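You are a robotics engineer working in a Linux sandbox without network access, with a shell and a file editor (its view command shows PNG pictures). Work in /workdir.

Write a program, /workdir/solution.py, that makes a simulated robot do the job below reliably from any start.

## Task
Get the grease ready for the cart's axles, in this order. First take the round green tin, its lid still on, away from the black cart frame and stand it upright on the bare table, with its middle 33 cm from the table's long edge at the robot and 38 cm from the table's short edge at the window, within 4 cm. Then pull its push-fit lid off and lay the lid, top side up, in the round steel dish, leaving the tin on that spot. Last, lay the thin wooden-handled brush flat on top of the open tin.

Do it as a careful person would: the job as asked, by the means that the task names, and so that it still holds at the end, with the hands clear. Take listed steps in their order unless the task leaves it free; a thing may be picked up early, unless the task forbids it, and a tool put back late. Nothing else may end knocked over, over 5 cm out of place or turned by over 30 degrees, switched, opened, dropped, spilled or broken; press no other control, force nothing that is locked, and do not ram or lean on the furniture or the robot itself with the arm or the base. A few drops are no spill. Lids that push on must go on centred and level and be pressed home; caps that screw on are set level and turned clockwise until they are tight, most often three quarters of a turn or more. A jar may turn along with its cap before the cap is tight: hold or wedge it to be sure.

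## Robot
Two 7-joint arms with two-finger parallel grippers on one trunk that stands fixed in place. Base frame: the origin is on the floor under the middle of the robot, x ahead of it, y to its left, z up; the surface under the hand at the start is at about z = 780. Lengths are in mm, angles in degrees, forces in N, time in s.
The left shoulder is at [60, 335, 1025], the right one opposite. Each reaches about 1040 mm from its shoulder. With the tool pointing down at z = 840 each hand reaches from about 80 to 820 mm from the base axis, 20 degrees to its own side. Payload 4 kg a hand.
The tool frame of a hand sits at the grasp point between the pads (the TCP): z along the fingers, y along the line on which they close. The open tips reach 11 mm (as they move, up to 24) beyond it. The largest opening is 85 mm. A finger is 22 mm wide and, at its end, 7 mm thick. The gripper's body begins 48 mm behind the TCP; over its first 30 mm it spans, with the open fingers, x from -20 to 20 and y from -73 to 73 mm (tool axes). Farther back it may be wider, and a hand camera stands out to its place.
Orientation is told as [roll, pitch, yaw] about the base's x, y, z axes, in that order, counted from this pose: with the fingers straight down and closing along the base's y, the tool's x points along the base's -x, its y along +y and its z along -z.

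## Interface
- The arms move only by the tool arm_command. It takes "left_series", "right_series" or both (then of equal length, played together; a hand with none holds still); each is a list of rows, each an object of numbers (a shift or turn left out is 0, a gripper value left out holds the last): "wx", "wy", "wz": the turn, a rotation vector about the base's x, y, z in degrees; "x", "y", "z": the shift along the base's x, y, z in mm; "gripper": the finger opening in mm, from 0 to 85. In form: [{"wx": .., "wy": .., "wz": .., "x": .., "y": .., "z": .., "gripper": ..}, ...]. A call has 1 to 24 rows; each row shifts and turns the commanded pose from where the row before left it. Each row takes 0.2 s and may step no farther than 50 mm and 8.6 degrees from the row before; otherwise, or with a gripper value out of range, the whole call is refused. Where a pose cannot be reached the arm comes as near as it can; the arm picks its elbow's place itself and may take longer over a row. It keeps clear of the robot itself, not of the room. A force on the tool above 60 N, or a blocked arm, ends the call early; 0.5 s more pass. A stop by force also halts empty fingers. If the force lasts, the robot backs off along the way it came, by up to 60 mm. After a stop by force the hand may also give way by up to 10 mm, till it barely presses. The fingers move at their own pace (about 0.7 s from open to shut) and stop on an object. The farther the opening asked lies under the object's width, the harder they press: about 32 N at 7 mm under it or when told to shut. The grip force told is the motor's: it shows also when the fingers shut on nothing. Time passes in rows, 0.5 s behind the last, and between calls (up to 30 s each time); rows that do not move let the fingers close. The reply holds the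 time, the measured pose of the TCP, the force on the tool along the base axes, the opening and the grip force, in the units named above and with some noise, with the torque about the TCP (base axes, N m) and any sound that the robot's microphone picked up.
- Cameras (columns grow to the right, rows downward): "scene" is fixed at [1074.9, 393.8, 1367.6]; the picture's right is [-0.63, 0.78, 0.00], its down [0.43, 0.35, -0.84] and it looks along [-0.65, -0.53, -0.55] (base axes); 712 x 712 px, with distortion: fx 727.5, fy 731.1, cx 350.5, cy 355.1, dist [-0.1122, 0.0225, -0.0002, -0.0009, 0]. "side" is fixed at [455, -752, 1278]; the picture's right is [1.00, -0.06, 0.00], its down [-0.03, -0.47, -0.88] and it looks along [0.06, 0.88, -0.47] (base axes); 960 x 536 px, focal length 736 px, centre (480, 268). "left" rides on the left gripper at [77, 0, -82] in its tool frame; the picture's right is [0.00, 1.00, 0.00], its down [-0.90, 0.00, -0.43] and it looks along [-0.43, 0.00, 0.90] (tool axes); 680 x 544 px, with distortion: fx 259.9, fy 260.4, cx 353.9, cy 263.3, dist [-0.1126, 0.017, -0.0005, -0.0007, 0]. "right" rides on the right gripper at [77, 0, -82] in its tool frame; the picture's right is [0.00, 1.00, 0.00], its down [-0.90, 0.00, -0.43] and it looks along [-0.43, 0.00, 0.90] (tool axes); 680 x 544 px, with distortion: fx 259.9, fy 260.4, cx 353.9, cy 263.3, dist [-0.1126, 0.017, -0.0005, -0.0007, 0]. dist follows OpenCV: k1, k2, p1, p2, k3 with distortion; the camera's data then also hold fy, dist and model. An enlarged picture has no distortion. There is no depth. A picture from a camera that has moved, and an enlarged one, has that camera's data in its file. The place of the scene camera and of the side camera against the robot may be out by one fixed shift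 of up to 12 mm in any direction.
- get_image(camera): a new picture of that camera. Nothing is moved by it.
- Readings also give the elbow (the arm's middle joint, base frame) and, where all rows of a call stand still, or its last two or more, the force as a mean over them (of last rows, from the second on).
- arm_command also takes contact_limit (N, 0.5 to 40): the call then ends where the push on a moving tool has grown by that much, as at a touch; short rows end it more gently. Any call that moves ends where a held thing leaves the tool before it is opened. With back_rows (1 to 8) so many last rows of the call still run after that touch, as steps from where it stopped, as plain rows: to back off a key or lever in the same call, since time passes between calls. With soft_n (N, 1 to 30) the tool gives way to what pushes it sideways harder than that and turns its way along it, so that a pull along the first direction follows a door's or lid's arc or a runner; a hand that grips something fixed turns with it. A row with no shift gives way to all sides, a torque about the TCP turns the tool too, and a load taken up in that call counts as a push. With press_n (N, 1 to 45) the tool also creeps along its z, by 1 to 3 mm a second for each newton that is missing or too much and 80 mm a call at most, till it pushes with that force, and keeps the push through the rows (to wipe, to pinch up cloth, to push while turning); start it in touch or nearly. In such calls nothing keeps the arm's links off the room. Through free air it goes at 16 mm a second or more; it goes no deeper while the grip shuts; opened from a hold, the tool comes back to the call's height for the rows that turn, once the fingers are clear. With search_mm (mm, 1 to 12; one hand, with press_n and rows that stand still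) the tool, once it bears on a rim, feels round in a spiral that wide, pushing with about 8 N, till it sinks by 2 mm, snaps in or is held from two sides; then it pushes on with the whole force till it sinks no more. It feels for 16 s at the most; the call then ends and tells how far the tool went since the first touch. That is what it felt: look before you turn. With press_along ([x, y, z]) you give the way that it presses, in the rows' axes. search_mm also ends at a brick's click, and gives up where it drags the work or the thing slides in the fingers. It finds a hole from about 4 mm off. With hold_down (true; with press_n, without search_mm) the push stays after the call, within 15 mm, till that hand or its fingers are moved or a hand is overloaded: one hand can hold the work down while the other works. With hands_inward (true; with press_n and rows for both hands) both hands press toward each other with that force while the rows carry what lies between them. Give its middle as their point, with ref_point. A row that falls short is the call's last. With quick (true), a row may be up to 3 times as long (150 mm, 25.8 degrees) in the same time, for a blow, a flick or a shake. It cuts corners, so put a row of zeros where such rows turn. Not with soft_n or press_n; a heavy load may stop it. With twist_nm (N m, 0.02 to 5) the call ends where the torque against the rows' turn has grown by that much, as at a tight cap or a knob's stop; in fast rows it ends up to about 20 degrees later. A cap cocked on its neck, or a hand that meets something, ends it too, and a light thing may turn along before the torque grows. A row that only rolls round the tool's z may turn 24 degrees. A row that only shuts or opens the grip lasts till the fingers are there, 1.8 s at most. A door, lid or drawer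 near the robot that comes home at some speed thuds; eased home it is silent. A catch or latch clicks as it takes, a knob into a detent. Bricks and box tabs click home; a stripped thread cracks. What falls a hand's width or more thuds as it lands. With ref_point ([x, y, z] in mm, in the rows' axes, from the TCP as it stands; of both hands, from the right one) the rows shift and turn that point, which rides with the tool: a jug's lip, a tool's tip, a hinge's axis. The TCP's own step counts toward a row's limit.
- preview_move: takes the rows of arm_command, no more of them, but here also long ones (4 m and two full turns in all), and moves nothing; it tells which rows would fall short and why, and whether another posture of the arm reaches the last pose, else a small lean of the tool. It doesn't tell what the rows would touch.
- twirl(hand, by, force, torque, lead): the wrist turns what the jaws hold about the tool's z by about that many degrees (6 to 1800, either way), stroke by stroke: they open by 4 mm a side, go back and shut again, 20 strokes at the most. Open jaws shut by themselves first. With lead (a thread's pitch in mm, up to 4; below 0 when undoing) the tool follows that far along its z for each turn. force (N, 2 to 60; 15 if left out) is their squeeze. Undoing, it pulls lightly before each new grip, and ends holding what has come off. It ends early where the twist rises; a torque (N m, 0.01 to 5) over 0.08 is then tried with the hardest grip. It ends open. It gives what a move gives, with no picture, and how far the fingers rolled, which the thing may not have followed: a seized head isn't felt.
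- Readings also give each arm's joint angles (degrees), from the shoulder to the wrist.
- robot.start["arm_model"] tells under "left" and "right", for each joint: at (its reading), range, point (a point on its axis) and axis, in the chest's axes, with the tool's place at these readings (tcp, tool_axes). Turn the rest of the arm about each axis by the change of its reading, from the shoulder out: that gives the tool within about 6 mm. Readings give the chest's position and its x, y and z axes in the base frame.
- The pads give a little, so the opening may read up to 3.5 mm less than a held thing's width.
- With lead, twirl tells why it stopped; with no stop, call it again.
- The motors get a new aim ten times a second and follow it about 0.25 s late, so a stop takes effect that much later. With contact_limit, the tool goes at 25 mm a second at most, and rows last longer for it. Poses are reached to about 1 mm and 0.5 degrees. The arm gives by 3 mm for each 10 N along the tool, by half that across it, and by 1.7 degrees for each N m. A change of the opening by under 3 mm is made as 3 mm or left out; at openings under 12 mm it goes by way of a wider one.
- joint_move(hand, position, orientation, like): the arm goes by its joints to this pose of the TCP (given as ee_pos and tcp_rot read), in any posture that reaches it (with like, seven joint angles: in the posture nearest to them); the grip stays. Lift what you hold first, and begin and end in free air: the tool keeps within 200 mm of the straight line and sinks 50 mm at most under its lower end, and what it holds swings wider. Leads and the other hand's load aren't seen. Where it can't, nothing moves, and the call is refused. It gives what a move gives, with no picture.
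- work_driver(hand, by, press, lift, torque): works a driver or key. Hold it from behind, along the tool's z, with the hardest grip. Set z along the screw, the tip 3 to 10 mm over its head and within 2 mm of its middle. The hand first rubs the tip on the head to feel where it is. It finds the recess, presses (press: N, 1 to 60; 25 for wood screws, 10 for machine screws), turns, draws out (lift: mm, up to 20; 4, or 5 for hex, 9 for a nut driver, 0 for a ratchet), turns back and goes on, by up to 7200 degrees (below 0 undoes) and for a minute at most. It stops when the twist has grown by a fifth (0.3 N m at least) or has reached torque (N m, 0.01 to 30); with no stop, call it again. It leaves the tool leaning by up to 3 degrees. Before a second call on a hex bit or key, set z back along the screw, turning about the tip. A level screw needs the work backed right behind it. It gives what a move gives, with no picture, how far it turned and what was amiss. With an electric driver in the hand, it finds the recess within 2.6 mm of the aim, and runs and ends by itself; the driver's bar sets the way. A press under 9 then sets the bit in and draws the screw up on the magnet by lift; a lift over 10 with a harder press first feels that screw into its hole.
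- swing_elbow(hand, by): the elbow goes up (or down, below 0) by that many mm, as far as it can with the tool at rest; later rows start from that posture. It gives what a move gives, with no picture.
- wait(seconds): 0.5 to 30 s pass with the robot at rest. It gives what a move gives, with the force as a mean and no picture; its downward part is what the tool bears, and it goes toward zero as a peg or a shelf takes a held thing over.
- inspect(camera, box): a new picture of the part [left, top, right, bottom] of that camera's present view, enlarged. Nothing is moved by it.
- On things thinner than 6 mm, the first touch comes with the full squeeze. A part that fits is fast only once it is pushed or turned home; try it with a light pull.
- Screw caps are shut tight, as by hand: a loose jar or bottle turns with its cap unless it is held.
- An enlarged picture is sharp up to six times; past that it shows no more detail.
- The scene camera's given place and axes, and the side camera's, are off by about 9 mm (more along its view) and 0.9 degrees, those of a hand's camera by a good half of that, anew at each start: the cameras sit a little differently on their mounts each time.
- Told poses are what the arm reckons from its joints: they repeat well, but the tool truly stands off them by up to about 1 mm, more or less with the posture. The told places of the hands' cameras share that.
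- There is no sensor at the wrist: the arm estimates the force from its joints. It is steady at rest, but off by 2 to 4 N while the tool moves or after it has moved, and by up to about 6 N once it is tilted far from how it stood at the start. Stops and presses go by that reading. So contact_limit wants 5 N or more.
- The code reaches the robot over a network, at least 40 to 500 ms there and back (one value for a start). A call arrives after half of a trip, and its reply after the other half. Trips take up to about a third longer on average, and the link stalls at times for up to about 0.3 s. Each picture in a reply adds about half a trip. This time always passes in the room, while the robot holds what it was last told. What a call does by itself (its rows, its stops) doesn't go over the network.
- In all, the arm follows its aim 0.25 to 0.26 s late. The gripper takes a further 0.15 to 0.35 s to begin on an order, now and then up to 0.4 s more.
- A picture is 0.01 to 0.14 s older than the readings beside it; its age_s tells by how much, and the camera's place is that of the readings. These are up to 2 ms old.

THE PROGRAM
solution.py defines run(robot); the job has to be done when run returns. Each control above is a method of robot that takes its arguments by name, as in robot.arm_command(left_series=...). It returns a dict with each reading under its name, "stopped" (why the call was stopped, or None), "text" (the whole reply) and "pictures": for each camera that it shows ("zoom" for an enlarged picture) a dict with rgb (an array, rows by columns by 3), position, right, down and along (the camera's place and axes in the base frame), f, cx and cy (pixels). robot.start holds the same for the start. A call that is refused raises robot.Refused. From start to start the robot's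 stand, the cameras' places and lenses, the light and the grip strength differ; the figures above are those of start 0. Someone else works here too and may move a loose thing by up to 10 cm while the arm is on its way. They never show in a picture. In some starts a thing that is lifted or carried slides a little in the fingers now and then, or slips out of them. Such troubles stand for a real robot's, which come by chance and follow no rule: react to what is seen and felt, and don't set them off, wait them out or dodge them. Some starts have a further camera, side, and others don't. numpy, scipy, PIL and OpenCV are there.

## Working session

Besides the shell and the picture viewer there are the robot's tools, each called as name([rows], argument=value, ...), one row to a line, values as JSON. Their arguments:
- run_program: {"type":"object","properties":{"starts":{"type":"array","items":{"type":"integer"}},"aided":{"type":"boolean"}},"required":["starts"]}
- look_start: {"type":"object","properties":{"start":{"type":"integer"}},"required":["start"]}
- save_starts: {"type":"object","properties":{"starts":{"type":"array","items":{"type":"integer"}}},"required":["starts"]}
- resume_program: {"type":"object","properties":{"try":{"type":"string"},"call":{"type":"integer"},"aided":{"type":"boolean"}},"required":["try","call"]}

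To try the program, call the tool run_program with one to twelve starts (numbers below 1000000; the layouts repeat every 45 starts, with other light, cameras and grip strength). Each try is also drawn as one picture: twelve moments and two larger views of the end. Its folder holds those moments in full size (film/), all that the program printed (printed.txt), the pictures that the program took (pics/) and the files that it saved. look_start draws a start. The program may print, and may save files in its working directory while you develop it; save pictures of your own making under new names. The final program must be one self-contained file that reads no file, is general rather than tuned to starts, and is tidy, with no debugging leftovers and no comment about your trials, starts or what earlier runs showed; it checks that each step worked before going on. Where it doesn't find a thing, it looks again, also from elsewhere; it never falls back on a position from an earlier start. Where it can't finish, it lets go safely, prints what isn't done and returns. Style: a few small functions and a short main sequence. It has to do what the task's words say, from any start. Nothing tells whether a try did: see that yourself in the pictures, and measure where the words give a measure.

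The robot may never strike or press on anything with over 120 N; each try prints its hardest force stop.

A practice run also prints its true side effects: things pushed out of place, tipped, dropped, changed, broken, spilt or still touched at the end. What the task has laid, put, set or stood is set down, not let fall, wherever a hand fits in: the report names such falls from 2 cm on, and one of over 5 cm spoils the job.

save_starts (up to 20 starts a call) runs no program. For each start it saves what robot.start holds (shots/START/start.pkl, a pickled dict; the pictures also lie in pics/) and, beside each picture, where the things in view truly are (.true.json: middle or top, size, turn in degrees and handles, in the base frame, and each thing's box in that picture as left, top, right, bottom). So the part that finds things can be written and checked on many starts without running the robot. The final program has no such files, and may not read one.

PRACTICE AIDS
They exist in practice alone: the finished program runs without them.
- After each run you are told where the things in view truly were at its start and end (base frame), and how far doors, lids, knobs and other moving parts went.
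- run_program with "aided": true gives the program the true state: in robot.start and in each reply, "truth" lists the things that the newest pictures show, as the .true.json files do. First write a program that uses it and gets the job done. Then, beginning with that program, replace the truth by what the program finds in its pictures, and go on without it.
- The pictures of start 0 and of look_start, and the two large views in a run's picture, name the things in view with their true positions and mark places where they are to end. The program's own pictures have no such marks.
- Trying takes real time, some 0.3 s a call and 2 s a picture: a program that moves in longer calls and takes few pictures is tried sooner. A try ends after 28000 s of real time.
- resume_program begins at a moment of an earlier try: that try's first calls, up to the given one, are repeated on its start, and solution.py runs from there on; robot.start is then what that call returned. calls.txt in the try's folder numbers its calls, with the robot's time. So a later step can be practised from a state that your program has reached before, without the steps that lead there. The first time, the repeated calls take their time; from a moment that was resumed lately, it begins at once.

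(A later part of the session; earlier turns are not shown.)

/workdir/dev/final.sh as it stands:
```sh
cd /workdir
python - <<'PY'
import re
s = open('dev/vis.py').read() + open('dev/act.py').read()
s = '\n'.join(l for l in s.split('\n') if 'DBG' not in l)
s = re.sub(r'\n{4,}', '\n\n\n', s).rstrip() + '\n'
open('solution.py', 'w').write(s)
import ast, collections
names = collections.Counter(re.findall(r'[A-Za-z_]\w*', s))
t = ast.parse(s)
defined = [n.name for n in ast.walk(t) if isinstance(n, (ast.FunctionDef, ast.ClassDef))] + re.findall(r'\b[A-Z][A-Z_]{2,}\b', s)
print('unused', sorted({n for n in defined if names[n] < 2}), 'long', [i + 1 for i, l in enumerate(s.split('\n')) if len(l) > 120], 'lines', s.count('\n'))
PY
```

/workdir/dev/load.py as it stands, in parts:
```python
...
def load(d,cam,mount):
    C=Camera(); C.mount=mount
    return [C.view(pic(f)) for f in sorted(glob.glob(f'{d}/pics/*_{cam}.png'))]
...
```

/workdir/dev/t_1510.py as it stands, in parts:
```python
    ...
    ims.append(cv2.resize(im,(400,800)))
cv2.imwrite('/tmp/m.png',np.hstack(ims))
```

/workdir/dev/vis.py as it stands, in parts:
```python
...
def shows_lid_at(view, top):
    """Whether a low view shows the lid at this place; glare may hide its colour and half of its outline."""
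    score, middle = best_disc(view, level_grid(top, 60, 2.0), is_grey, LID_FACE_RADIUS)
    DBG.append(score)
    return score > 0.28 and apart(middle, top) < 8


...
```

```bash
cd /workdir; sed -i 's/return score > 0.28 and apart/return score > 0.38 and apart/' dev/vis.py; for s in 2005 2002 2106 2108 2110 2003 2211; do echo $s $(python3 - <<E
import glob,json
print(' '.join('%s%s'%(f.split('/')[-1][4].upper(),str([int(x) for x in json.load(open(f))['position']]).replace(' ','')) for f in sorted(glob.glob('runs/029_start$s/pics/*.json')) if '000_' not in f))
E
); done; grep -c joint_move runs/029_*/calls.txt
```

```text
2005 L[421,335,1173] L[529,382,1154] L[706,20,1046] L[648,292,1119] R[446,-231,1162] R[653,-153,1109] R[552,-163,1101] R[487,-300,1116] R[527,-273,1013] R[665,154,967] R[664,155,978] R[625,44,904] L[459,-78,946] L[472,-43,961] L[674,138,967] L[757,-42,983] L[622,242,978] L[630,219,1023]
2002 L[420,335,1174] L[529,381,1154] L[706,19,1046] L[648,294,1119] R[446,-231,1162] R[654,-152,1111] R[552,-164,1102] R[487,-300,1116] R[528,-173,1012] R[659,254,966] R[661,254,977] R[620,144,905] L[459,20,946] L[472,59,965] L[668,236,967] L[620,246,1071] L[643,150,994] L[669,238,967] L[760,57,983] L[618,342,977] L[626,319,1023]
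2106 L[421,335,1174] L[529,380,1153] L[706,20,1047] L[649,292,1119] R[444,-231,1163] R[653,-152,1110] R[552,-163,1100] R[486,-300,1115] R[575,-225,1017] R[715,203,968] R[715,205,977] R[675,94,904] L[508,-29,944] L[521,6,961] L[724,187,967] L[795,242,965] L[724,187,967] L[794,3,983] L[673,292,978] L[681,270,1023]
2108 L[421,335,1174] L[529,380,1153] L[706,21,1046] L[649,292,1119] R[446,-232,1163] R[654,-151,1110] R[553,-163,1100] R[487,-299,1115] R[578,-224,1012] R[713,206,967] R[713,207,977] R[673,97,905] L[508,-29,946] L[525,12,966] L[720,189,967] L[752,129,964] L[760,114,964] L[721,188,967] L[795,3,983] L[671,293,978] L[678,271,1023]
2110 L[420,335,1173] L[529,380,1153] L[705,21,1046] L[649,292,1119] R[444,-230,1162] R[654,-151,1111] R[552,-162,1100] R[488,-298,1116] R[527,-223,1014] R[664,212,968] R[664,212,978] R[623,102,906] L[460,-29,945] L[474,8,965] L[673,194,966] L[624,202,1070] L[642,95,994] L[673,193,967] L[757,6,982] L[622,297,977] L[629,274,1022]
2003 L[421,335,1174] L[529,380,1154] L[705,20,1047] L[649,292,1119] R[445,-232,1163] R[653,-151,1109] R[552,-163,1100] R[487,-299,1116] R[573,-225,1020] R[576,-223,1013] R[715,204,967] R[715,204,978] R[674,95,904] L[507,-27,946] L[523,10,965] L[724,187,967] L[796,4,982] L[672,292,978] L[681,269,1023]
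2211 L[420,336,1174] L[529,381,1154] L[706,21,1047] L[648,293,1119] R[446,-232,1162] R[653,-151,1111] R[553,-163,1102] R[486,-300,1116] R[477,-221,1013] R[620,193,967] R[620,194,977] R[582,83,904] L[409,-26,945] L[407,-32,937] L[420,4,957] L[629,176,967] L[638,174,964] L[719,8,983] L[578,281,977] L[586,258,1023]
runs/029_start2001/calls.txt:1
runs/029_start2002/calls.txt:0
runs/029_start2003/calls.txt:0
runs/029_start2004/calls.txt:0
runs/029_start2005/calls.txt:0
runs/029_start2106/calls.txt:0
runs/029_start2107/calls.txt:0
runs/029_start2108/calls.txt:0
runs/029_start2109/calls.txt:0
runs/029_start2110/calls.txt:0
runs/029_start2211/calls.txt:0
runs/029_start2212/calls.txt:0
```

```bash
cd /workdir; ls runs/029_start2108/film; cat > dev/ends.py <<'E'
import sys,glob,cv2,numpy as np
ims=[]
for d in sorted(glob.glob('runs/'+sys.argv[1])):
    fs=sorted(f for f in glob.glob(d+'/film/*.png'))
    f=[x for x in fs if x.split('/')[-1][:2].isdigit()][-1] if any(x.split('/')[-1][:2].isdigit() for x in fs) else fs[-1]
    im=cv2.imread(f); h,w=im.shape[:2]
    im=cv2.resize(im[int(.3*h):int(.98*h),int(.3*w):int(.98*w)],(390,390))
    cv2.putText(im,d.split('start')[-1],(5,25),0,0.8,(0,255,255),2); ims.append(im)
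while len(ims)%4: ims.append(ims[0]*0)
cv2.imwrite('/tmp/m.png',np.vstack([np.hstack(ims[i:i+4]) for i in range(0,len(ims),4)]))
E
python3 dev/ends.py '029_*'
```

```text
00_0s.png
01_14s.png
02_36s.png
03_49s.png
04_59s.png
05_77s.png
06_88s.png
07_110s.png
08_125s.png
09_142s.png
10_170s.png
11_180s.png
```

View /tmp/m.png

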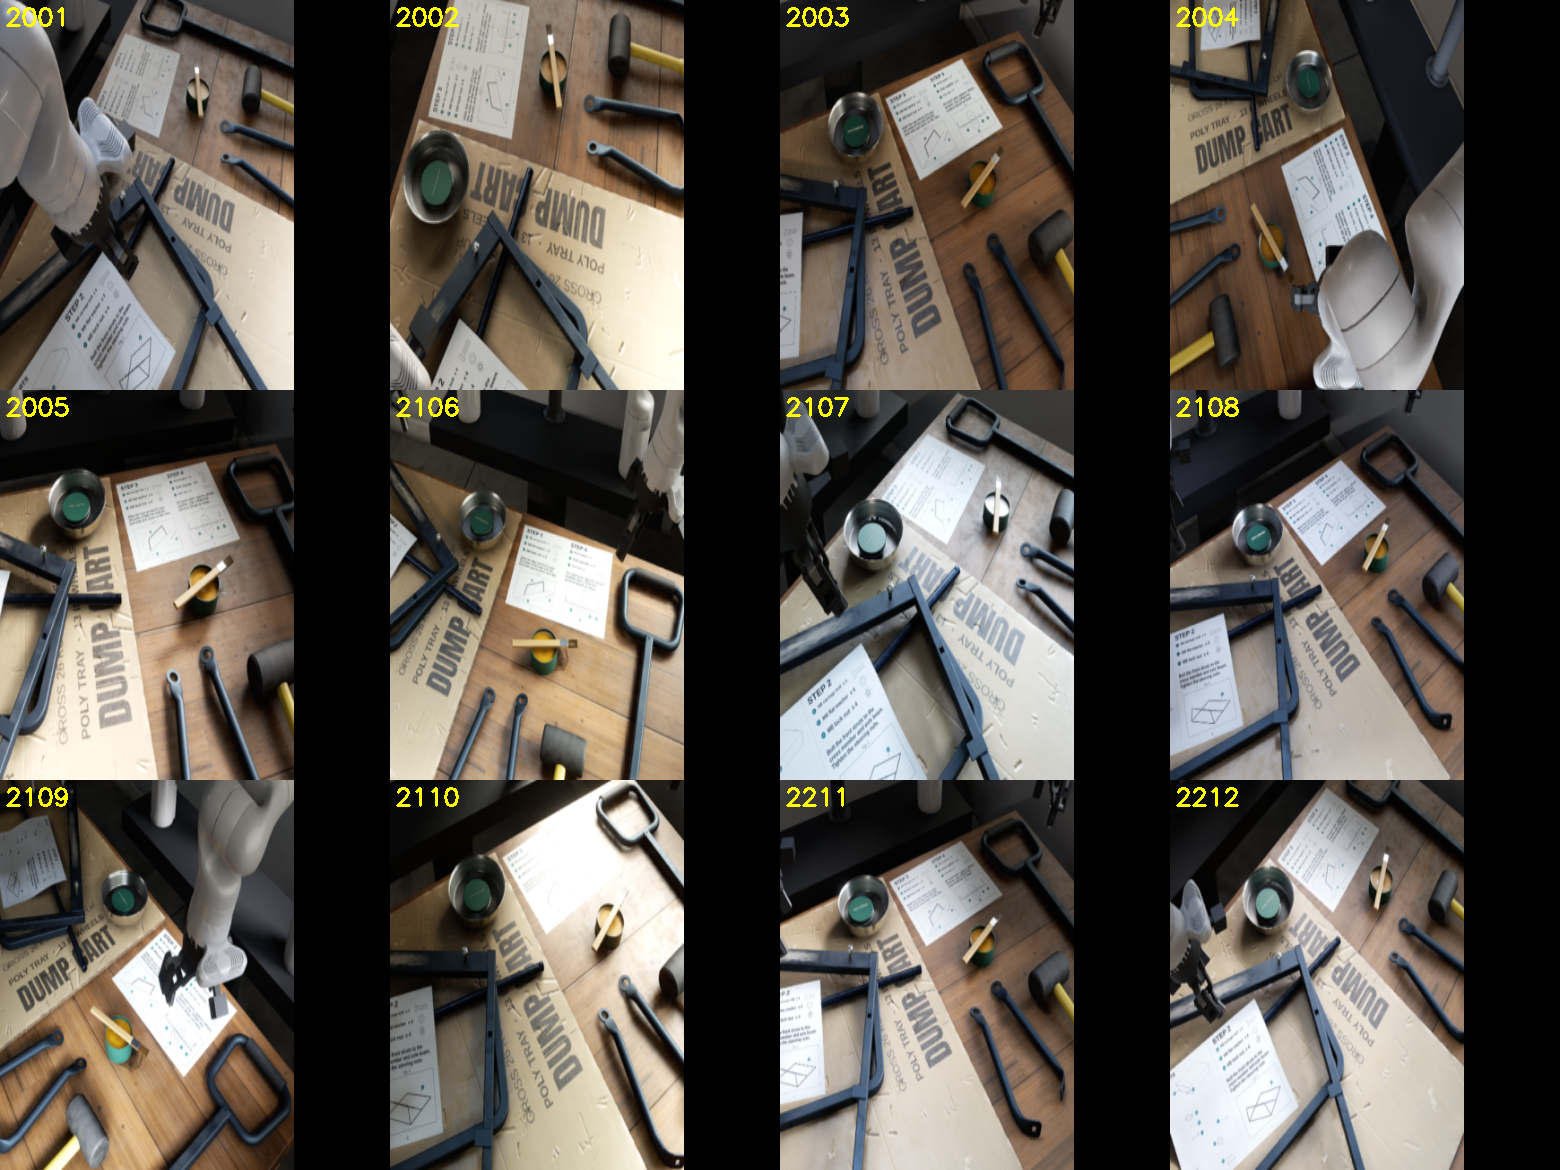

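```bash
cd /workdir; sh dev/final.sh; cp solution.py dev/final_v3.py; sed -n '/^def best_disc/,/^def fit_circle/p' solution.py
```

```text
unused ['BORDER_CONSTANT', 'BORDER_REPLICATE', 'INTER_LINEAR', 'MORPH_CLOSE', 'TM_CCOEFF_NORMED', 'run'] long [] lines 876
def best_disc(view, grid, filling, radius):
    """The point of a grid that looks most like the middle of a round outline with a fitting colour in it."""
    step = apart(grid[0, 0], grid[0, 1])
    offsets = level_grid(np.zeros(3), radius + 3 * step, step)[..., :2] @ (1, 1j)
    ring = np.exp(-0.5 * ((np.abs(offsets) - radius) / (0.6 * step)) ** 2)
    spokes, inside = ring * np.exp(2j * np.angle(offsets)), np.abs(offsets) < radius - 4

    def total(image, kernel):
        return cv2.filter2D(np.float32(image), -1, np.float32(kernel), borderType=cv2.BORDER_CONSTANT)
    colours, free = view.sample(grid)
    grain = free * edge_grain(colours)
    outline = total(grain.real, spokes.real) + total(grain.imag, spokes.imag)
    outline /= np.maximum(total(free, ring), 0.8 * ring.sum())
    filled = total(filling(colours) * free, inside) / np.maximum(total(free, inside), 0.7 * inside.sum())
    score = outline * ramp(filled, 0.4, 0.8)
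    return score.max(), grid[peak(score)].copy()


def find_disc(view, filling, radius, heights, step=2.0):
    """The middle of a level disc of this radius at one of these heights, or None."""
    discs = (best_disc(view, level_grid(*view.field(z), step), filling, radius) for z in heights)
    score, middle = max(discs, key=lambda disc: disc[0])
    return middle if score > 0.62 else None


def shows_lid_at(view, top):
    """Whether a low view shows the lid at this place; glare may hide its colour and half of its outline."""
    score, middle = best_disc(view, level_grid(top, 60, 2.0), is_grey, LID_FACE_RADIUS)
    return score > 0.38 and apart(middle, top) < 8


def fit_circle(view, middle, radius, keep_height):
```

run_program(starts=[2109,31001,42017,53123,64234,75345,86456,97567,108678,219789,320890,431901])

```text
start 2109: the program ran to its end; ended at 190 s after 95 calls; force stops 0; side effects: none; picture: runs/030_start2109/film.png
truly, at the start (base frame, mm): grease tin middle [523.0, -239.0, 844.0], turned 90.0 degrees; assembly table right end top [660.0, 190.0, 780.0], turned 90.0 degrees; grease brush middle [770.0, -69.0, 792.0], turned 90.0 degrees; grease tin lid middle [523.0, -239.0, 859.0], turned 90.0 degrees; lock nut middle [563.0, -168.0, 849.0], turned 90.0 degrees; wheel fitting sheet middle [465.0, 185.0, 780.0], its own corners [[583.0, 51.0, 780.0], [563.0, 334.0, 780.0], [347.0, 319.0, 780.0], [367.0, 36.0, 780.0]], 100% lying open; steel parts dish middle [440.0, -80.0, 809.0], turned 90.0 degrees; lock nut middle [383.0, -492.0, 849.0], turned 90.0 degrees; instruction leaflet middle [616.0, -418.0, 797.0], its own corners [[681.0, -584.0, 790.0], [757.0, -311.0, 788.0], [551.0, -252.0, 806.0], [475.0, -526.0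, 801.0]], 100% lying open; rear axle assembly middle [668.0, -421.0, 798.0], turned 80.0 degrees
truly, at the end (base frame, mm): grease tin middle [659.0, 192.0, 798.0], turned 95.0 degrees; assembly table right end top [660.0, 190.0, 780.0], turned 90.0 degrees; grease brush middle [659.0, 190.0, 819.0], turned 111.0 degrees; lock nut middle [563.0, -168.0, 849.0], turned 90.0 degrees; instruction leaflet middle [616.0, -418.0, 797.0], its own corners [[681.0, -584.0, 790.0], [757.0, -311.0, 788.0], [551.0, -252.0, 806.0], [475.0, -526.0, 801.0]], 100% lying open; rear axle assembly middle [668.0, -421.0, 798.0], turned 80.0 degrees; tow handle middle [812.0, 450.0, 793.0], turned 90.0 degrees; lock nut middle [383.0, -492.0, 849.0], turned 90.0 degrees; wheel fitting sheet middle [465.0, 185.0, 780.0], its own corners [[583.0, 51.0, 780.0], [563.0, 334.0, 780.0], [347.0, 319.0, 780.0], [367.0, 36.0, 780.0]], 100% lying open; grease tin lid middle [439.0, -83.0, 807.0], turned 87.0 degrees; steel parts dish middle [440.0, -80.0, 809.0], turned 90.0 degrees; rubber mallet middle [950.0, 295.0, 809.0], turned -177.0 degrees; cart chassis middle [773.0, -499.0, 857.0], turned 90.0 degrees; flattened carton middle [718.0, -615.0, 784.0], turned 90.0 degrees; left rear strut middle [874.0, 169.0, 785.0], turned 123.0 degrees

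start 31001: the program ran to its end; ended at 205 s after 101 calls; force stops 0; side effects: none; picture: runs/030_start31001/film.png
truly, at the start (base frame, mm): grease tin middle [523.0, -239.0, 844.0], turned 90.0 degrees; assembly table right end top [660.0, 190.0, 780.0], turned 90.0 degrees; grease brush middle [770.0, -69.0, 792.0], turned 90.0 degrees; grease tin lid middle [523.0, -239.0, 859.0], turned 90.0 degrees; lock nut middle [563.0, -168.0, 849.0], turned 90.0 degrees; steel parts dish middle [440.0, -80.0, 809.0], turned 90.0 degrees; wheel fitting sheet middle [465.0, 185.0, 780.0], its own corners [[583.0, 51.0, 780.0], [563.0, 334.0, 780.0], [347.0, 319.0, 780.0], [367.0, 36.0, 780.0]], 100% lying open; lock nut middle [383.0, -492.0, 849.0], turned 90.0 degrees
truly, at the end (base frame, mm): grease tin middle [661.0, 190.0, 798.0], turned 92.0 degrees; assembly table right end top [660.0, 190.0, 780.0], turned 90.0 degrees; grease brush middle [661.0, 189.0, 819.0], turned 110.0 degrees; lock nut middle [563.0, -168.0, 849.0], turned 90.0 degrees; instruction leaflet middle [616.0, -418.0, 797.0], its own corners [[681.0, -584.0, 790.0], [757.0, -311.0, 788.0], [551.0, -252.0, 806.0], [475.0, -526.0, 801.0]], 100% lying open; rear axle assembly middle [668.0, -421.0, 798.0], turned 80.0 degrees; tow handle middle [812.0, 450.0, 793.0], turned 90.0 degrees; lock nut middle [383.0, -492.0, 849.0], turned 90.0 degrees; wheel fitting sheet middle [465.0, 185.0, 780.0], its own corners [[583.0, 51.0, 780.0], [563.0, 334.0, 780.0], [347.0, 319.0, 780.0], [367.0, 36.0, 780.0]], 100% lying open; grease tin lid middle [439.0, -82.0, 807.0], turned 88.0 degrees; steel parts dish middle [440.0, -80.0, 809.0], turned 90.0 degrees; rubber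 mallet middle [950.0, 295.0, 809.0], turned -177.0 degrees; cart chassis middle [773.0, -499.0, 857.0], turned 90.0 degrees; flattened carton middle [718.0, -615.0, 784.0], turned 90.0 degrees; left rear strut middle [874.0, 169.0, 785.0], turned 123.0 degrees

start 42017: the program ran to its end; ended at 251 s after 108 calls; force stops 0; side effects: none; picture: runs/030_start42017/film.png
truly, at the start (base frame, mm): grease tin middle [522.0, -190.0, 844.0], turned 90.0 degrees; assembly table right end top [660.0, 240.0, 780.0], turned 90.0 degrees; grease brush middle [770.0, -20.0, 792.0], turned 90.0 degrees; wheel fitting sheet middle [465.0, 235.0, 780.0], its own corners [[583.0, 101.0, 780.0], [563.0, 384.0, 780.0], [347.0, 369.0, 780.0], [367.0, 86.0, 780.0]], 100% lying open; grease tin lid middle [522.0, -190.0, 859.0], turned 90.0 degrees; steel parts dish middle [440.0, -30.0, 809.0], turned 90.0 degrees; lock nut middle [562.0, -118.0, 849.0], turned 90.0 degrees; lock nut middle [383.0, -442.0, 849.0], turned 90.0 degrees; instruction leaflet middle [616.0, -368.0, 797.0], its own corners [[680.0, -534.0, 790.0], [757.0, -261.0, 788.0], [551.0, -203.0, 806.0], [474.0, -476.0, 801.0]], 100% lying open
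truly, at the end (base frame, mm): grease tin middle [661.0, 239.0, 798.0], turned 89.0 degrees; assembly table right end top [660.0, 240.0, 780.0], turned 90.0 degrees; grease brush middle [660.0, 239.0, 819.0], turned 111.0 degrees; instruction leaflet middle [616.0, -368.0, 797.0], its own corners [[680.0, -534.0, 790.0], [757.0, -261.0, 788.0], [551.0, -203.0, 806.0], [474.0, -476.0, 801.0]], 100% lying open; rear axle assembly middle [668.0, -372.0, 798.0], turned 80.0 degrees; lock nut middle [383.0, -442.0, 849.0], turned 90.0 degrees; lock nut middle [562.0, -118.0, 849.0], turned 90.0 degrees; tow handle middle [813.0, 500.0, 793.0], turned 90.0 degrees; wheel fitting sheet middle [465.0, 235.0, 780.0], its own corners [[583.0, 101.0, 780.0], [562.0, 384.0, 780.0], [347.0, 369.0, 780.0], [367.0, 85.0, 780.0]], 100% lying open; cart chassis middle [773.0, -449.0, 857.0], turned 90.0 degrees; rubber mallet middle [950.0, 345.0, 809.0], turned -177.0 degrees; flattened carton middle [718.0, -565.0, 784.0], turned 90.0 degrees; grease tin lid middle [442.0, -30.0, 807.0], turned 82.0 degrees; steel parts dish middle [440.0, -30.0, 809.0], turned 90.0 degrees; left rear strut middle [874.0, 219.0, 785.0], turned 123.0 degrees; right rear strut middle [895.0, 133.0, 785.0], turned -122.0 degrees
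Trying again: the left arm stopped in row 11 (left hand): the held thing left the tool; the commanded pose is now the measured one

start 53123: the program ran to its end; ended at 155 s after 78 calls; force stops 0; side effects: none; picture: runs/030_start53123/film.png
truly, at the start (base frame, mm): grease tin middle [573.0, -239.0, 844.0], turned 90.0 degrees; assembly table right end top [710.0, 190.0, 780.0], turned 90.0 degrees; grease brush middle [820.0, -69.0, 792.0], turned 90.0 degrees; grease tin lid middle [573.0, -239.0, 859.0], turned 90.0 degrees; lock nut middle [613.0, -168.0, 849.0], turned 90.0 degrees; lock nut middle [433.0, -492.0, 849.0], turned 90.0 degrees; steel parts dish middle [490.0, -80.0, 809.0], turned 90.0 degrees; wheel fitting sheet middle [515.0, 185.0, 780.0], its own corners [[633.0, 51.0, 780.0], [613.0, 334.0, 780.0], [397.0, 319.0, 780.0], [417.0, 36.0, 780.0]], 100% lying open
truly, at the end (base frame, mm): grease tin middle [711.0, 187.0, 798.0], turned 89.0 degrees; assembly table right end top [710.0, 190.0, 780.0], turned 90.0 degrees; grease brush middle [709.0, 187.0, 819.0], turned 111.0 degrees; lock nut middle [613.0, -168.0, 849.0], turned 90.0 degrees; instruction leaflet middle [666.0, -418.0, 797.0], its own corners [[731.0, -584.0, 790.0], [807.0, -311.0, 788.0], [601.0, -252.0, 806.0], [525.0, -526.0, 801.0]], 100% lying open; lock nut middle [433.0, -492.0, 849.0], turned 90.0 degrees; rear axle assembly middle [718.0, -421.0, 798.0], turned 80.0 degrees; tow handle middle [862.0, 450.0, 793.0], turned 90.0 degrees; wheel fitting sheet middle [515.0, 185.0, 780.0], its own corners [[633.0, 51.0, 780.0], [613.0, 334.0, 780.0], [397.0, 319.0, 780.0], [417.0, 36.0, 780.0]], 100% lying open; grease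 tin lid middle [491.0, -83.0, 807.0], turned 88.0 degrees; steel parts dish middle [490.0, -80.0, 809.0], turned 90.0 degrees; rubber mallet middle [1000.0, 295.0, 809.0], turned -177.0 degrees; cart chassis middle [823.0, -499.0, 857.0], turned 90.0 degrees; flattened carton middle [768.0, -615.0, 784.0], turned 90.0 degrees; left rear strut middle [924.0, 169.0, 785.0], turned 123.0 degrees

start 64234: the program ran to its end; ended at 154 s after 79 calls; force stops 0; side effects: none; picture: runs/030_start64234/film.png
truly, at the start (base frame, mm): grease tin middle [523.0, -239.0, 844.0], turned 90.0 degrees; assembly table right end top [660.0, 190.0, 780.0], turned 90.0 degrees; grease brush middle [770.0, -69.0, 792.0], turned 90.0 degrees; grease tin lid middle [523.0, -239.0, 859.0], turned 90.0 degrees; lock nut middle [563.0, -168.0, 849.0], turned 90.0 degrees; lock nut middle [383.0, -492.0, 849.0], turned 90.0 degrees; wheel fitting sheet middle [465.0, 185.0, 780.0], its own corners [[583.0, 51.0, 780.0], [563.0, 334.0, 780.0], [347.0, 319.0, 780.0], [367.0, 36.0, 780.0]], 100% lying open; steel parts dish middle [440.0, -80.0, 809.0], turned 90.0 degrees; instruction leaflet middle [616.0, -418.0, 797.0], its own corners [[681.0, -584.0, 790.0], [757.0, -311.0, 788.0], [551.0, -252.0, 806.0], [475.0, -526.0, 801.0]], 100% lying open; rear axle assembly middle [668.0, -421.0, 798.0], turned 80.0 degrees
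truly, at the end (base frame, mm): grease tin middle [661.0, 193.0, 798.0], turned 90.0 degrees; assembly table right end top [660.0, 190.0, 780.0], turned 90.0 degrees; grease brush middle [662.0, 193.0, 819.0], turned 111.0 degrees; lock nut middle [563.0, -168.0, 849.0], turned 90.0 degrees; instruction leaflet middle [616.0, -418.0, 797.0], its own corners [[681.0, -584.0, 790.0], [757.0, -311.0, 788.0], [551.0, -252.0, 806.0], [475.0, -526.0, 801.0]], 100% lying open; rear axle assembly middle [668.0, -421.0, 798.0], turned 80.0 degrees; tow handle middle [812.0, 450.0, 793.0], turned 90.0 degrees; lock nut middle [383.0, -492.0, 849.0], turned 90.0 degrees; wheel fitting sheet middle [465.0, 185.0, 780.0], its own corners [[583.0, 51.0, 780.0], [563.0, 334.0, 780.0], [347.0, 319.0, 780.0], [367.0, 36.0, 780.0]], 100% lying open; grease tin lid middle [441.0, -83.0, 807.0], turned 89.0 degrees; steel parts dish middle [440.0, -80.0, 809.0], turned 90.0 degrees; rubber mallet middle [950.0, 295.0, 809.0], turned -177.0 degrees; cart chassis middle [773.0, -499.0, 857.0], turned 90.0 degrees; flattened carton middle [718.0, -615.0, 784.0], turned 90.0 degrees; left rear strut middle [874.0, 169.0, 785.0], turned 123.0 degrees

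start 75345: the program ran to its end; ended at 159 s after 80 calls; force stops 0; side effects: none; picture: runs/030_start75345/film.png
truly, at the start (base frame, mm): grease tin middle [523.0, -289.0, 844.0], turned 90.0 degrees; assembly table right end top [660.0, 140.0, 780.0], turned 90.0 degrees; grease brush middle [770.0, -119.0, 792.0], turned 90.0 degrees; wheel fitting sheet middle [465.0, 135.0, 780.0], its own corners [[583.0, 1.0, 780.0], [563.0, 284.0, 780.0], [347.0, 269.0, 780.0], [367.0, -14.0, 780.0]], 100% lying open; grease tin lid middle [523.0, -289.0, 859.0], turned 90.0 degrees; lock nut middle [563.0, -218.0, 849.0], turned 90.0 degrees; steel parts dish middle [440.0, -130.0, 809.0], turned 90.0 degrees; lock nut middle [383.0, -542.0, 849.0], turned 90.0 degrees
truly, at the end (base frame, mm): grease tin middle [658.0, 143.0, 798.0], turned 90.0 degrees; assembly table right end top [660.0, 140.0, 780.0], turned 90.0 degrees; grease brush middle [658.0, 144.0, 819.0], turned 111.0 degrees; lock nut middle [563.0, -218.0, 849.0], turned 90.0 degrees; tow handle middle [812.0, 400.0, 793.0], turned 90.0 degrees; instruction leaflet middle [616.0, -468.0, 797.0], its own corners [[681.0, -634.0, 790.0], [757.0, -361.0, 788.0], [551.0, -302.0, 806.0], [475.0, -576.0, 801.0]], 100% lying open; rear axle assembly middle [668.0, -471.0, 798.0], turned 80.0 degrees; grease tin lid middle [440.0, -129.0, 807.0], turned 90.0 degrees; steel parts dish middle [440.0, -130.0, 809.0], turned 90.0 degrees; wheel fitting sheet middle [465.0, 135.0, 780.0], its own corners [[583.0, 1.0, 780.0], [563.0, 284.0, 780.0], [347.0, 269.0, 780.0], [367.0, -14.0, 780.0]], 100% lying open; rubber mallet middle [950.0, 245.0, 809.0], turned -177.0 degrees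; cart chassis middle [773.0, -549.0, 857.0], turned 90.0 degrees; flattened carton middle [718.0, -665.0, 784.0], turned 90.0 degrees; left rear strut middle [874.0, 119.0, 785.0], turned 123.0 degrees

start 86456: the program ran to its end; ended at 155 s after 82 calls; force stops 0; side effects: none; picture: runs/030_start86456/film.png
truly, at the start (base frame, mm): grease tin middle [473.0, -240.0, 844.0], turned 90.0 degrees; assembly table right end top [610.0, 190.0, 780.0], turned 90.0 degrees; grease brush middle [720.0, -69.0, 792.0], turned 90.0 degrees; grease tin lid middle [473.0, -240.0, 859.0], turned 90.0 degrees; lock nut middle [513.0, -168.0, 849.0], turned 90.0 degrees; wheel fitting sheet middle [415.0, 185.0, 780.0], its own corners [[533.0, 51.0, 780.0], [513.0, 334.0, 780.0], [297.0, 319.0, 780.0], [317.0, 36.0, 780.0]], 100% lying open; instruction leaflet middle [566.0, -418.0, 797.0], its own corners [[631.0, -584.0, 790.0], [707.0, -311.0, 788.0], [501.0, -253.0, 806.0], [425.0, -526.0, 801.0]], 100% lying open; lock nut middle [333.0, -492.0, 849.0], turned 90.0 degrees; rear axle assembly middle [618.0, -421.0, 798.0], turned 80.0 degrees; steel parts dish middle [390.0, -80.0, 809.0], turned 90.0 degrees
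truly, at the end (base frame, mm): grease tin middle [606.0, 195.0, 798.0], turned 89.0 degrees; assembly table right end top [610.0, 190.0, 780.0], turned 90.0 degrees; grease brush middle [605.0, 194.0, 819.0], turned 110.0 degrees; instruction leaflet middle [566.0, -418.0, 797.0], its own corners [[631.0, -584.0, 790.0], [707.0, -311.0, 788.0], [501.0, -253.0, 806.0], [425.0, -526.0, 801.0]], 100% lying open; lock nut middle [513.0, -168.0, 849.0], turned 90.0 degrees; rear axle assembly middle [618.0, -421.0, 798.0], turned 80.0 degrees; tow handle middle [762.0, 450.0, 793.0], turned 90.0 degrees; rubber mallet middle [900.0, 295.0, 809.0], turned -177.0 degrees; lock nut middle [333.0, -492.0, 849.0], turned 90.0 degrees; cart chassis middle [723.0, -499.0, 857.0], turned 90.0 degrees; wheel fitting sheet middle [415.0, 185.0, 780.0], its own corners [[533.0, 51.0, 780.0], [513.0, 334.0, 780.0], [297.0, 319.0, 780.0], [317.0, 36.0, 780.0]], 100% lying open; grease tin lid middle [388.0, -82.0, 807.0], turned 89.0 degrees; steel parts dish middle [390.0, -80.0, 809.0], turned 90.0 degrees; left rear strut middle [824.0, 169.0, 785.0], turned 123.0 degrees; flattened carton middle [668.0, -615.0, 784.0], turned 90.0 degrees; tie bar middle [904.0, -596.0, 904.0], turned to 0.0 degrees (shut 0.0, open 30.0)
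truly, parts that move: tie bar turns from 0 (shut) to 30 (open) degrees: 0 at the start, 0 to 0 on the way, 0 at the end

start 97567: the program ran to its end; ended at 186 s after 101 calls; force stops 0; side effects: none; picture: runs/030_start97567/film.png
truly, at the start (base frame, mm): grease tin middle [523.0, -189.0, 844.0], turned 90.0 degrees; assembly table right end top [660.0, 240.0, 780.0], turned 90.0 degrees; grease brush middle [770.0, -19.0, 792.0], turned 90.0 degrees; grease tin lid middle [523.0, -189.0, 859.0], turned 90.0 degrees; wheel fitting sheet middle [465.0, 235.0, 780.0], its own corners [[583.0, 101.0, 780.0], [563.0, 384.0, 780.0], [347.0, 369.0, 780.0], [367.0, 86.0, 780.0]], 100% lying open; lock nut middle [562.0, -118.0, 849.0], turned 90.0 degrees; steel parts dish middle [440.0, -30.0, 809.0], turned 90.0 degrees; lock nut middle [383.0, -442.0, 849.0], turned 90.0 degrees; instruction leaflet middle [616.0, -368.0, 797.0], its own corners [[681.0, -534.0, 790.0], [757.0, -261.0, 788.0], [551.0, -202.0, 806.0], [475.0, -476.0, 801.0]], 100% lying open
truly, at the end (base frame, mm): grease tin middle [661.0, 238.0, 798.0], turned 87.0 degrees; assembly table right end top [660.0, 240.0, 780.0], turned 90.0 degrees; grease brush middle [662.0, 236.0, 819.0], turned 110.0 degrees; instruction leaflet middle [616.0, -368.0, 797.0], its own corners [[681.0, -534.0, 790.0], [757.0, -261.0, 788.0], [551.0, -202.0, 806.0], [475.0, -476.0, 801.0]], 100% lying open; rear axle assembly middle [668.0, -371.0, 798.0], turned 80.0 degrees; lock nut middle [383.0, -442.0, 849.0], turned 90.0 degrees; lock nut middle [562.0, -118.0, 849.0], turned 90.0 degrees; tow handle middle [812.0, 500.0, 793.0], turned 90.0 degrees; wheel fitting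 sheet middle [465.0, 235.0, 780.0], its own corners [[583.0, 101.0, 780.0], [563.0, 384.0, 780.0], [347.0, 369.0, 780.0], [367.0, 86.0, 780.0]], 100% lying open; cart chassis middle [773.0, -449.0, 857.0], turned 90.0 degrees; rubber mallet middle [950.0, 345.0, 809.0], turned -177.0 degrees; flattened carton middle [718.0, -565.0, 784.0], turned 90.0 degrees; grease tin lid middle [439.0, -33.0, 807.0], turned 85.0 degrees; steel parts dish middle [440.0, -30.0, 809.0], turned 90.0 degrees; left rear strut middle [874.0, 219.0, 785.0], turned 123.0 degrees; right rear strut middle [894.0, 134.0, 785.0], turned -122.0 degrees
Trying again: the right arm stopped in row 5 (right hand): the held thing left the tool; the commanded pose is now the measured one

start 108678: the program ran to its end; ended at 171 s after 81 calls; force stops 0; side effects: none; picture: runs/030_start108678/film.png
truly, at the start (base frame, mm): grease tin middle [573.0, -239.0, 844.0], turned 90.0 degrees; assembly table right end top [710.0, 190.0, 780.0], turned 90.0 degrees; grease brush middle [820.0, -69.0, 792.0], turned 90.0 degrees; grease tin lid middle [573.0, -239.0, 859.0], turned 90.0 degrees; wheel fitting sheet middle [515.0, 185.0, 780.0], its own corners [[633.0, 51.0, 780.0], [613.0, 334.0, 780.0], [397.0, 319.0, 780.0], [417.0, 36.0, 780.0]], 100% lying open; lock nut middle [613.0, -168.0, 849.0], turned 90.0 degrees; lock nut middle [433.0, -492.0, 849.0], turned 90.0 degrees; steel parts dish middle [490.0, -80.0, 809.0], turned 90.0 degrees; instruction leaflet middle [666.0, -418.0, 797.0], its own corners [[731.0, -584.0, 790.0], [807.0, -311.0, 788.0], [601.0, -252.0, 806.0], [525.0, -526.0, 801.0]], 100% lying open; rear axle assembly middle [718.0,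 -421.0, 798.0], turned 80.0 degrees
truly, at the end (base frame, mm): grease tin middle [711.0, 191.0, 798.0], turned 89.0 degrees; assembly table right end top [710.0, 190.0, 780.0], turned 90.0 degrees; grease brush middle [711.0, 191.0, 819.0], turned 111.0 degrees; lock nut middle [613.0, -168.0, 849.0], turned 90.0 degrees; instruction leaflet middle [666.0, -418.0, 797.0], its own corners [[731.0, -584.0, 790.0], [807.0, -311.0, 788.0], [601.0, -252.0, 806.0], [525.0, -526.0, 801.0]], 100% lying open; lock nut middle [433.0, -492.0, 849.0], turned 90.0 degrees; rear axle assembly middle [718.0, -421.0, 798.0], turned 80.0 degrees; tow handle middle [862.0, 450.0, 793.0], turned 90.0 degrees; wheel fitting sheet middle [515.0, 185.0, 780.0], its own corners [[633.0, 51.0, 780.0], [613.0, 334.0, 780.0], [397.0, 319.0, 780.0], [417.0, 36.0, 780.0]], 100% lying open; grease tin lid middle [491.0, -81.0, 807.0], turned 85.0 degrees; steel parts dish middle [490.0, -80.0, 809.0], turned 90.0 degrees; rubber mallet middle [1000.0, 295.0, 809.0], turned -177.0 degrees; cart chassis middle [823.0, -499.0, 857.0], turned 90.0 degrees; flattened carton middle [768.0, -615.0, 784.0], turned 90.0 degrees; left rear strut middle [924.0, 169.0, 785.0], turned 123.0 degrees

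start 219789: the program ran to its end; ended at 162 s after 79 calls; force stops 0; side effects: none; picture: runs/030_start219789/film.png
truly, at the start (base frame, mm): grease tin middle [523.0, -239.0, 844.0], turned 90.0 degrees; assembly table right end top [660.0, 190.0, 780.0], turned 90.0 degrees; grease brush middle [770.0, -69.0, 792.0], turned 90.0 degrees; grease tin lid middle [523.0, -239.0, 859.0], turned 90.0 degrees; lock nut middle [563.0, -168.0, 849.0], turned 90.0 degrees; wheel fitting sheet middle [465.0, 185.0, 780.0], its own corners [[583.0, 51.0, 780.0], [563.0, 334.0, 780.0], [347.0, 319.0, 780.0], [367.0, 36.0, 780.0]], 100% lying open; steel parts dish middle [440.0, -80.0, 809.0], turned 90.0 degrees; lock nut middle [383.0, -492.0, 849.0], turned 90.0 degrees; instruction leaflet middle [616.0, -418.0, 797.0], its own corners [[681.0, -584.0, 790.0], [757.0, -311.0, 788.0], [551.0, -252.0, 806.0], [475.0, -526.0, 801.0]], 100% lying open; rear axle assembly middle [668.0, -421.0, 798.0], turned 80.0 degrees
truly, at the end (base frame, mm): grease tin middle [660.0, 193.0, 798.0], turned 90.0 degrees; assembly table right end top [660.0, 190.0, 780.0], turned 90.0 degrees; grease brush middle [660.0, 192.0, 819.0], turned 110.0 degrees; lock nut middle [563.0, -168.0, 849.0], turned 90.0 degrees; instruction leaflet middle [616.0, -418.0, 797.0], its own corners [[681.0, -584.0, 790.0], [757.0, -311.0, 788.0], [551.0, -252.0, 806.0], [475.0, -526.0, 801.0]], 100% lying open; rear axle assembly middle [668.0, -421.0, 798.0], turned 80.0 degrees; tow handle middle [812.0, 450.0, 793.0], turned 90.0 degrees; lock nut middle [383.0, -492.0, 849.0], turned 90.0 degrees; wheel fitting sheet middle [465.0, 185.0, 780.0], its own corners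 [[583.0, 51.0, 780.0], [563.0, 334.0, 780.0], [347.0, 319.0, 780.0], [367.0, 36.0, 780.0]], 100% lying open; grease tin lid middle [444.0, -83.0, 807.0], turned 87.0 degrees; steel parts dish middle [440.0, -80.0, 809.0], turned 90.0 degrees; rubber mallet middle [950.0, 295.0, 809.0], turned -177.0 degrees; cart chassis middle [773.0, -499.0, 857.0], turned 90.0 degrees; flattened carton middle [718.0, -615.0, 784.0], turned 90.0 degrees; left rear strut middle [874.0, 169.0, 785.0], turned 123.0 degrees

start 320890: the program ran to its end; ended at 184 s after 98 calls; force stops 0; side effects: none; picture: runs/030_start320890/film.png
truly, at the start (base frame, mm): grease tin middle [523.0, -239.0, 844.0], turned 90.0 degrees; assembly table right end top [660.0, 190.0, 780.0], turned 90.0 degrees; grease brush middle [770.0, -69.0, 792.0], turned 90.0 degrees; grease tin lid middle [523.0, -239.0, 859.0], turned 90.0 degrees; lock nut middle [563.0, -168.0, 849.0], turned 90.0 degrees; steel parts dish middle [440.0, -80.0, 809.0], turned 90.0 degrees; wheel fitting sheet middle [465.0, 185.0, 780.0], its own corners [[583.0, 51.0, 780.0], [563.0, 334.0, 780.0], [347.0, 319.0, 780.0], [367.0, 36.0, 780.0]], 100% lying open; instruction leaflet middle [616.0, -418.0, 797.0], its own corners [[681.0, -584.0, 790.0], [757.0, -311.0, 788.0], [551.0, -252.0, 806.0], [475.0, -526.0, 801.0]], 100% lying open; lock nut middle [383.0, -492.0, 849.0], turned 90.0 degrees; rear axle assembly middle [668.0, -421.0, 798.0], turned 80.0 degrees
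truly, at the end (base frame, mm): grease tin middle [655.0, 189.0, 798.0], turned 91.0 degrees; assembly table right end top [660.0, 190.0, 780.0], turned 90.0 degrees; grease brush middle [656.0, 189.0, 819.0], turned 110.0 degrees; lock nut middle [563.0, -168.0, 849.0], turned 90.0 degrees; instruction leaflet middle [616.0, -418.0, 797.0], its own corners [[681.0, -584.0, 790.0], [757.0, -311.0, 788.0], [551.0, -252.0, 806.0], [475.0, -526.0, 801.0]], 100% lying open; rear axle assembly middle [668.0, -421.0, 798.0], turned 80.0 degrees; tow handle middle [812.0, 450.0, 793.0], turned 90.0 degrees; lock nut middle [383.0, -492.0, 849.0], turned 90.0 degrees; wheel fitting sheet middle [465.0, 185.0, 780.0], its own corners [[583.0, 51.0, 780.0], [563.0, 334.0, 780.0], [347.0, 319.0, 780.0], [367.0, 36.0, 780.0]], 100% lying open; grease tin lid middle [438.0, -83.0, 807.0], turned 87.0 degrees; steel parts dish middle [440.0, -80.0, 809.0], turned 90.0 degrees; rubber mallet middle [950.0, 295.0, 809.0], turned -177.0 degrees; cart chassis middle [773.0, -499.0, 857.0], turned 90.0 degrees; flattened carton middle [718.0, -615.0, 784.0], turned 90.0 degrees; left rear strut middle [874.0, 169.0, 785.0], turned 123.0 degrees

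start 431901: the program ran to its end; ended at 174 s after 84 calls; force stops 0; side effects: none; picture: runs/030_start431901/film.png
truly, at the start (base frame, mm): grease tin middle [573.0, -239.0, 844.0], turned 90.0 degrees; assembly table right end top [710.0, 190.0, 780.0], turned 90.0 degrees; grease brush middle [820.0, -69.0, 792.0], turned 90.0 degrees; grease tin lid middle [573.0, -239.0, 859.0], turned 90.0 degrees; lock nut middle [613.0, -168.0, 849.0], turned 90.0 degrees; steel parts dish middle [490.0, -80.0, 809.0], turned 90.0 degrees; lock nut middle [433.0, -492.0, 849.0], turned 90.0 degrees; wheel fitting sheet middle [515.0, 185.0, 780.0], its own corners [[633.0, 51.0, 780.0], [613.0, 334.0, 780.0], [397.0, 319.0, 780.0], [417.0, 36.0, 780.0]], 100% lying open; instruction leaflet middle [666.0, -418.0, 797.0], its own corners [[731.0, -584.0, 790.0], [807.0, -311.0, 788.0], [601.0, -252.0, 806.0], [525.0, -526.0, 801.0]], 100% lying open
truly, at the end (base frame, mm): grease tin middle [713.0, 191.0, 798.0], turned 89.0 degrees; assembly table right end top [710.0, 190.0, 780.0], turned 90.0 degrees; grease brush middle [713.0, 191.0, 819.0], turned 111.0 degrees; lock nut middle [613.0, -168.0, 849.0], turned 90.0 degrees; instruction leaflet middle [666.0, -418.0, 797.0], its own corners [[731.0, -584.0, 790.0], [807.0, -311.0, 788.0], [601.0, -252.0, 806.0], [525.0, -526.0, 801.0]], 100% lying open; lock nut middle [433.0, -492.0, 849.0], turned 90.0 degrees; rear axle assembly middle [718.0, -421.0, 798.0], turned 80.0 degrees; tow handle middle [862.0, 450.0, 793.0], turned 90.0 degrees; wheel fitting sheet middle [515.0, 185.0, 780.0], its own corners [[633.0, 51.0, 780.0], [613.0, 334.0, 780.0], [397.0, 319.0, 780.0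], [417.0, 36.0, 780.0]], 100% lying open; grease tin lid middle [490.0, -80.0, 807.0], turned 85.0 degrees; steel parts dish middle [490.0, -80.0, 809.0], turned 90.0 degrees; rubber mallet middle [1000.0, 295.0, 809.0], turned -177.0 degrees; cart chassis middle [823.0, -499.0, 857.0], turned 90.0 degrees; flattened carton middle [768.0, -615.0, 784.0], turned 90.0 degrees; left rear strut middle [924.0, 169.0, 785.0], turned 123.0 degrees
```

```bash
cd /workdir; sed -i 's/im\[int(.3\*h):int(.98\*h),int(.3\*w):int(.98\*w)\]/im[int(.15*h):,int(.25*w):int(.85*w)]/' dev/ends.py; python3 dev/ends.py '030_*'; for s in 2109 31001 320890 42017 97567 431901 86456; do echo $s $(python3 - <<E
import glob,json
print(' '.join('%s%s'%(f.split('/')[-1][4].upper(),str([int(x) for x in json.load(open(f))['position']]).replace(' ','')) for f in sorted(glob.glob('runs/030_start$s/pics/*.json')) if '000_' not in f))
E
); done
```

```text
2109 L[421,335,1174] L[529,381,1153] L[706,20,1046] L[649,292,1119] R[446,-231,1163] R[654,-152,1110] R[552,-163,1102] R[488,-299,1115] R[526,-224,1012] R[664,207,967] R[665,207,978] R[625,96,905] L[458,-28,945] L[457,-34,942] L[454,-38,1019] L[490,-43,971] L[471,8,961] L[674,189,968] L[745,259,964] L[673,189,967] L[756,7,983] L[622,295,978] L[630,272,1023]
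31001 L[419,335,1174] L[529,378,1153] L[707,19,1047] L[650,293,1120] L[508,-33,1106] L[750,283,1086] L[508,529,1121] R[445,-231,1162] R[653,-150,1111] R[552,-163,1102] R[486,-299,1116] R[527,-223,1011] R[665,204,967] R[665,205,977] R[625,95,905] L[458,-28,945] L[454,-37,1019] L[491,-39,974] L[472,11,965] L[675,187,967] L[626,194,1071] L[669,89,994] L[674,186,968] L[757,7,983] L[624,290,978] L[630,267,1023]
320890 L[420,336,1174] L[529,381,1154] L[706,21,1047] L[649,292,1118] R[446,-232,1162] R[654,-151,1111] R[552,-163,1103] R[488,-299,1116] R[527,-224,1015] R[663,202,968] R[663,202,977] R[623,92,905] L[457,-27,946] L[460,-33,937] L[454,-37,1020] L[489,-43,971] L[471,8,961] L[671,186,967] L[622,193,1070] L[654,87,994] L[671,184,968] L[757,6,983] L[620,290,977] L[627,266,1023]
42017 L[420,336,1173] L[529,380,1154] L[707,20,1047] L[650,292,1120] L[509,-32,1106] L[750,283,1086] L[507,527,1123] R[446,-231,1163] R[653,-152,1109] R[552,-163,1102] R[487,-299,1116] R[528,-174,1012] R[664,252,967] R[665,252,977] R[625,142,905] L[679,290,932] L[586,199,932] L[580,187,933] L[580,187,933] L[426,-46,984] L[474,4,1004] L[674,235,967] L[760,60,983] L[622,340,977] L[631,317,1023]
97567 L[420,334,1174] L[528,380,1153] L[705,20,1046] L[649,293,1119] R[445,-231,1162] R[653,-153,1112] R[552,-164,1102] R[486,-299,1116] R[527,-173,1013] R[546,-119,1020] R[533,-172,1009] R[530,-182,1009] R[530,-182,1009] R[532,-177,1012] R[665,253,967] R[665,253,977] R[625,141,905] L[457,22,946] L[472,59,965] L[674,236,967] L[757,57,983] L[623,340,978] L[631,317,1023]
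431901 L[421,335,1173] L[529,381,1154] L[706,20,1047] L[648,292,1119] R[446,-232,1163] R[653,-151,1111] R[553,-163,1102] R[487,-299,1116] R[578,-224,1012] R[717,204,967] R[717,204,977] R[678,94,904] L[508,-28,944] L[504,-39,1020] L[543,-40,975] L[522,9,965] L[726,186,967] L[794,5,983] L[674,291,977] L[683,269,1023]
86456 L[420,335,1174] L[530,381,1154] L[705,20,1047] L[648,292,1120] R[446,-232,1162] R[652,-151,1110] R[553,-163,1102] R[487,-299,1116] R[477,-224,1012] R[611,209,967] R[610,209,978] R[571,98,905] L[408,-30,945] L[404,-41,1021] L[442,-40,975] L[422,10,965] L[619,190,967] L[718,7,982] L[569,296,977] L[576,273,1023]
```

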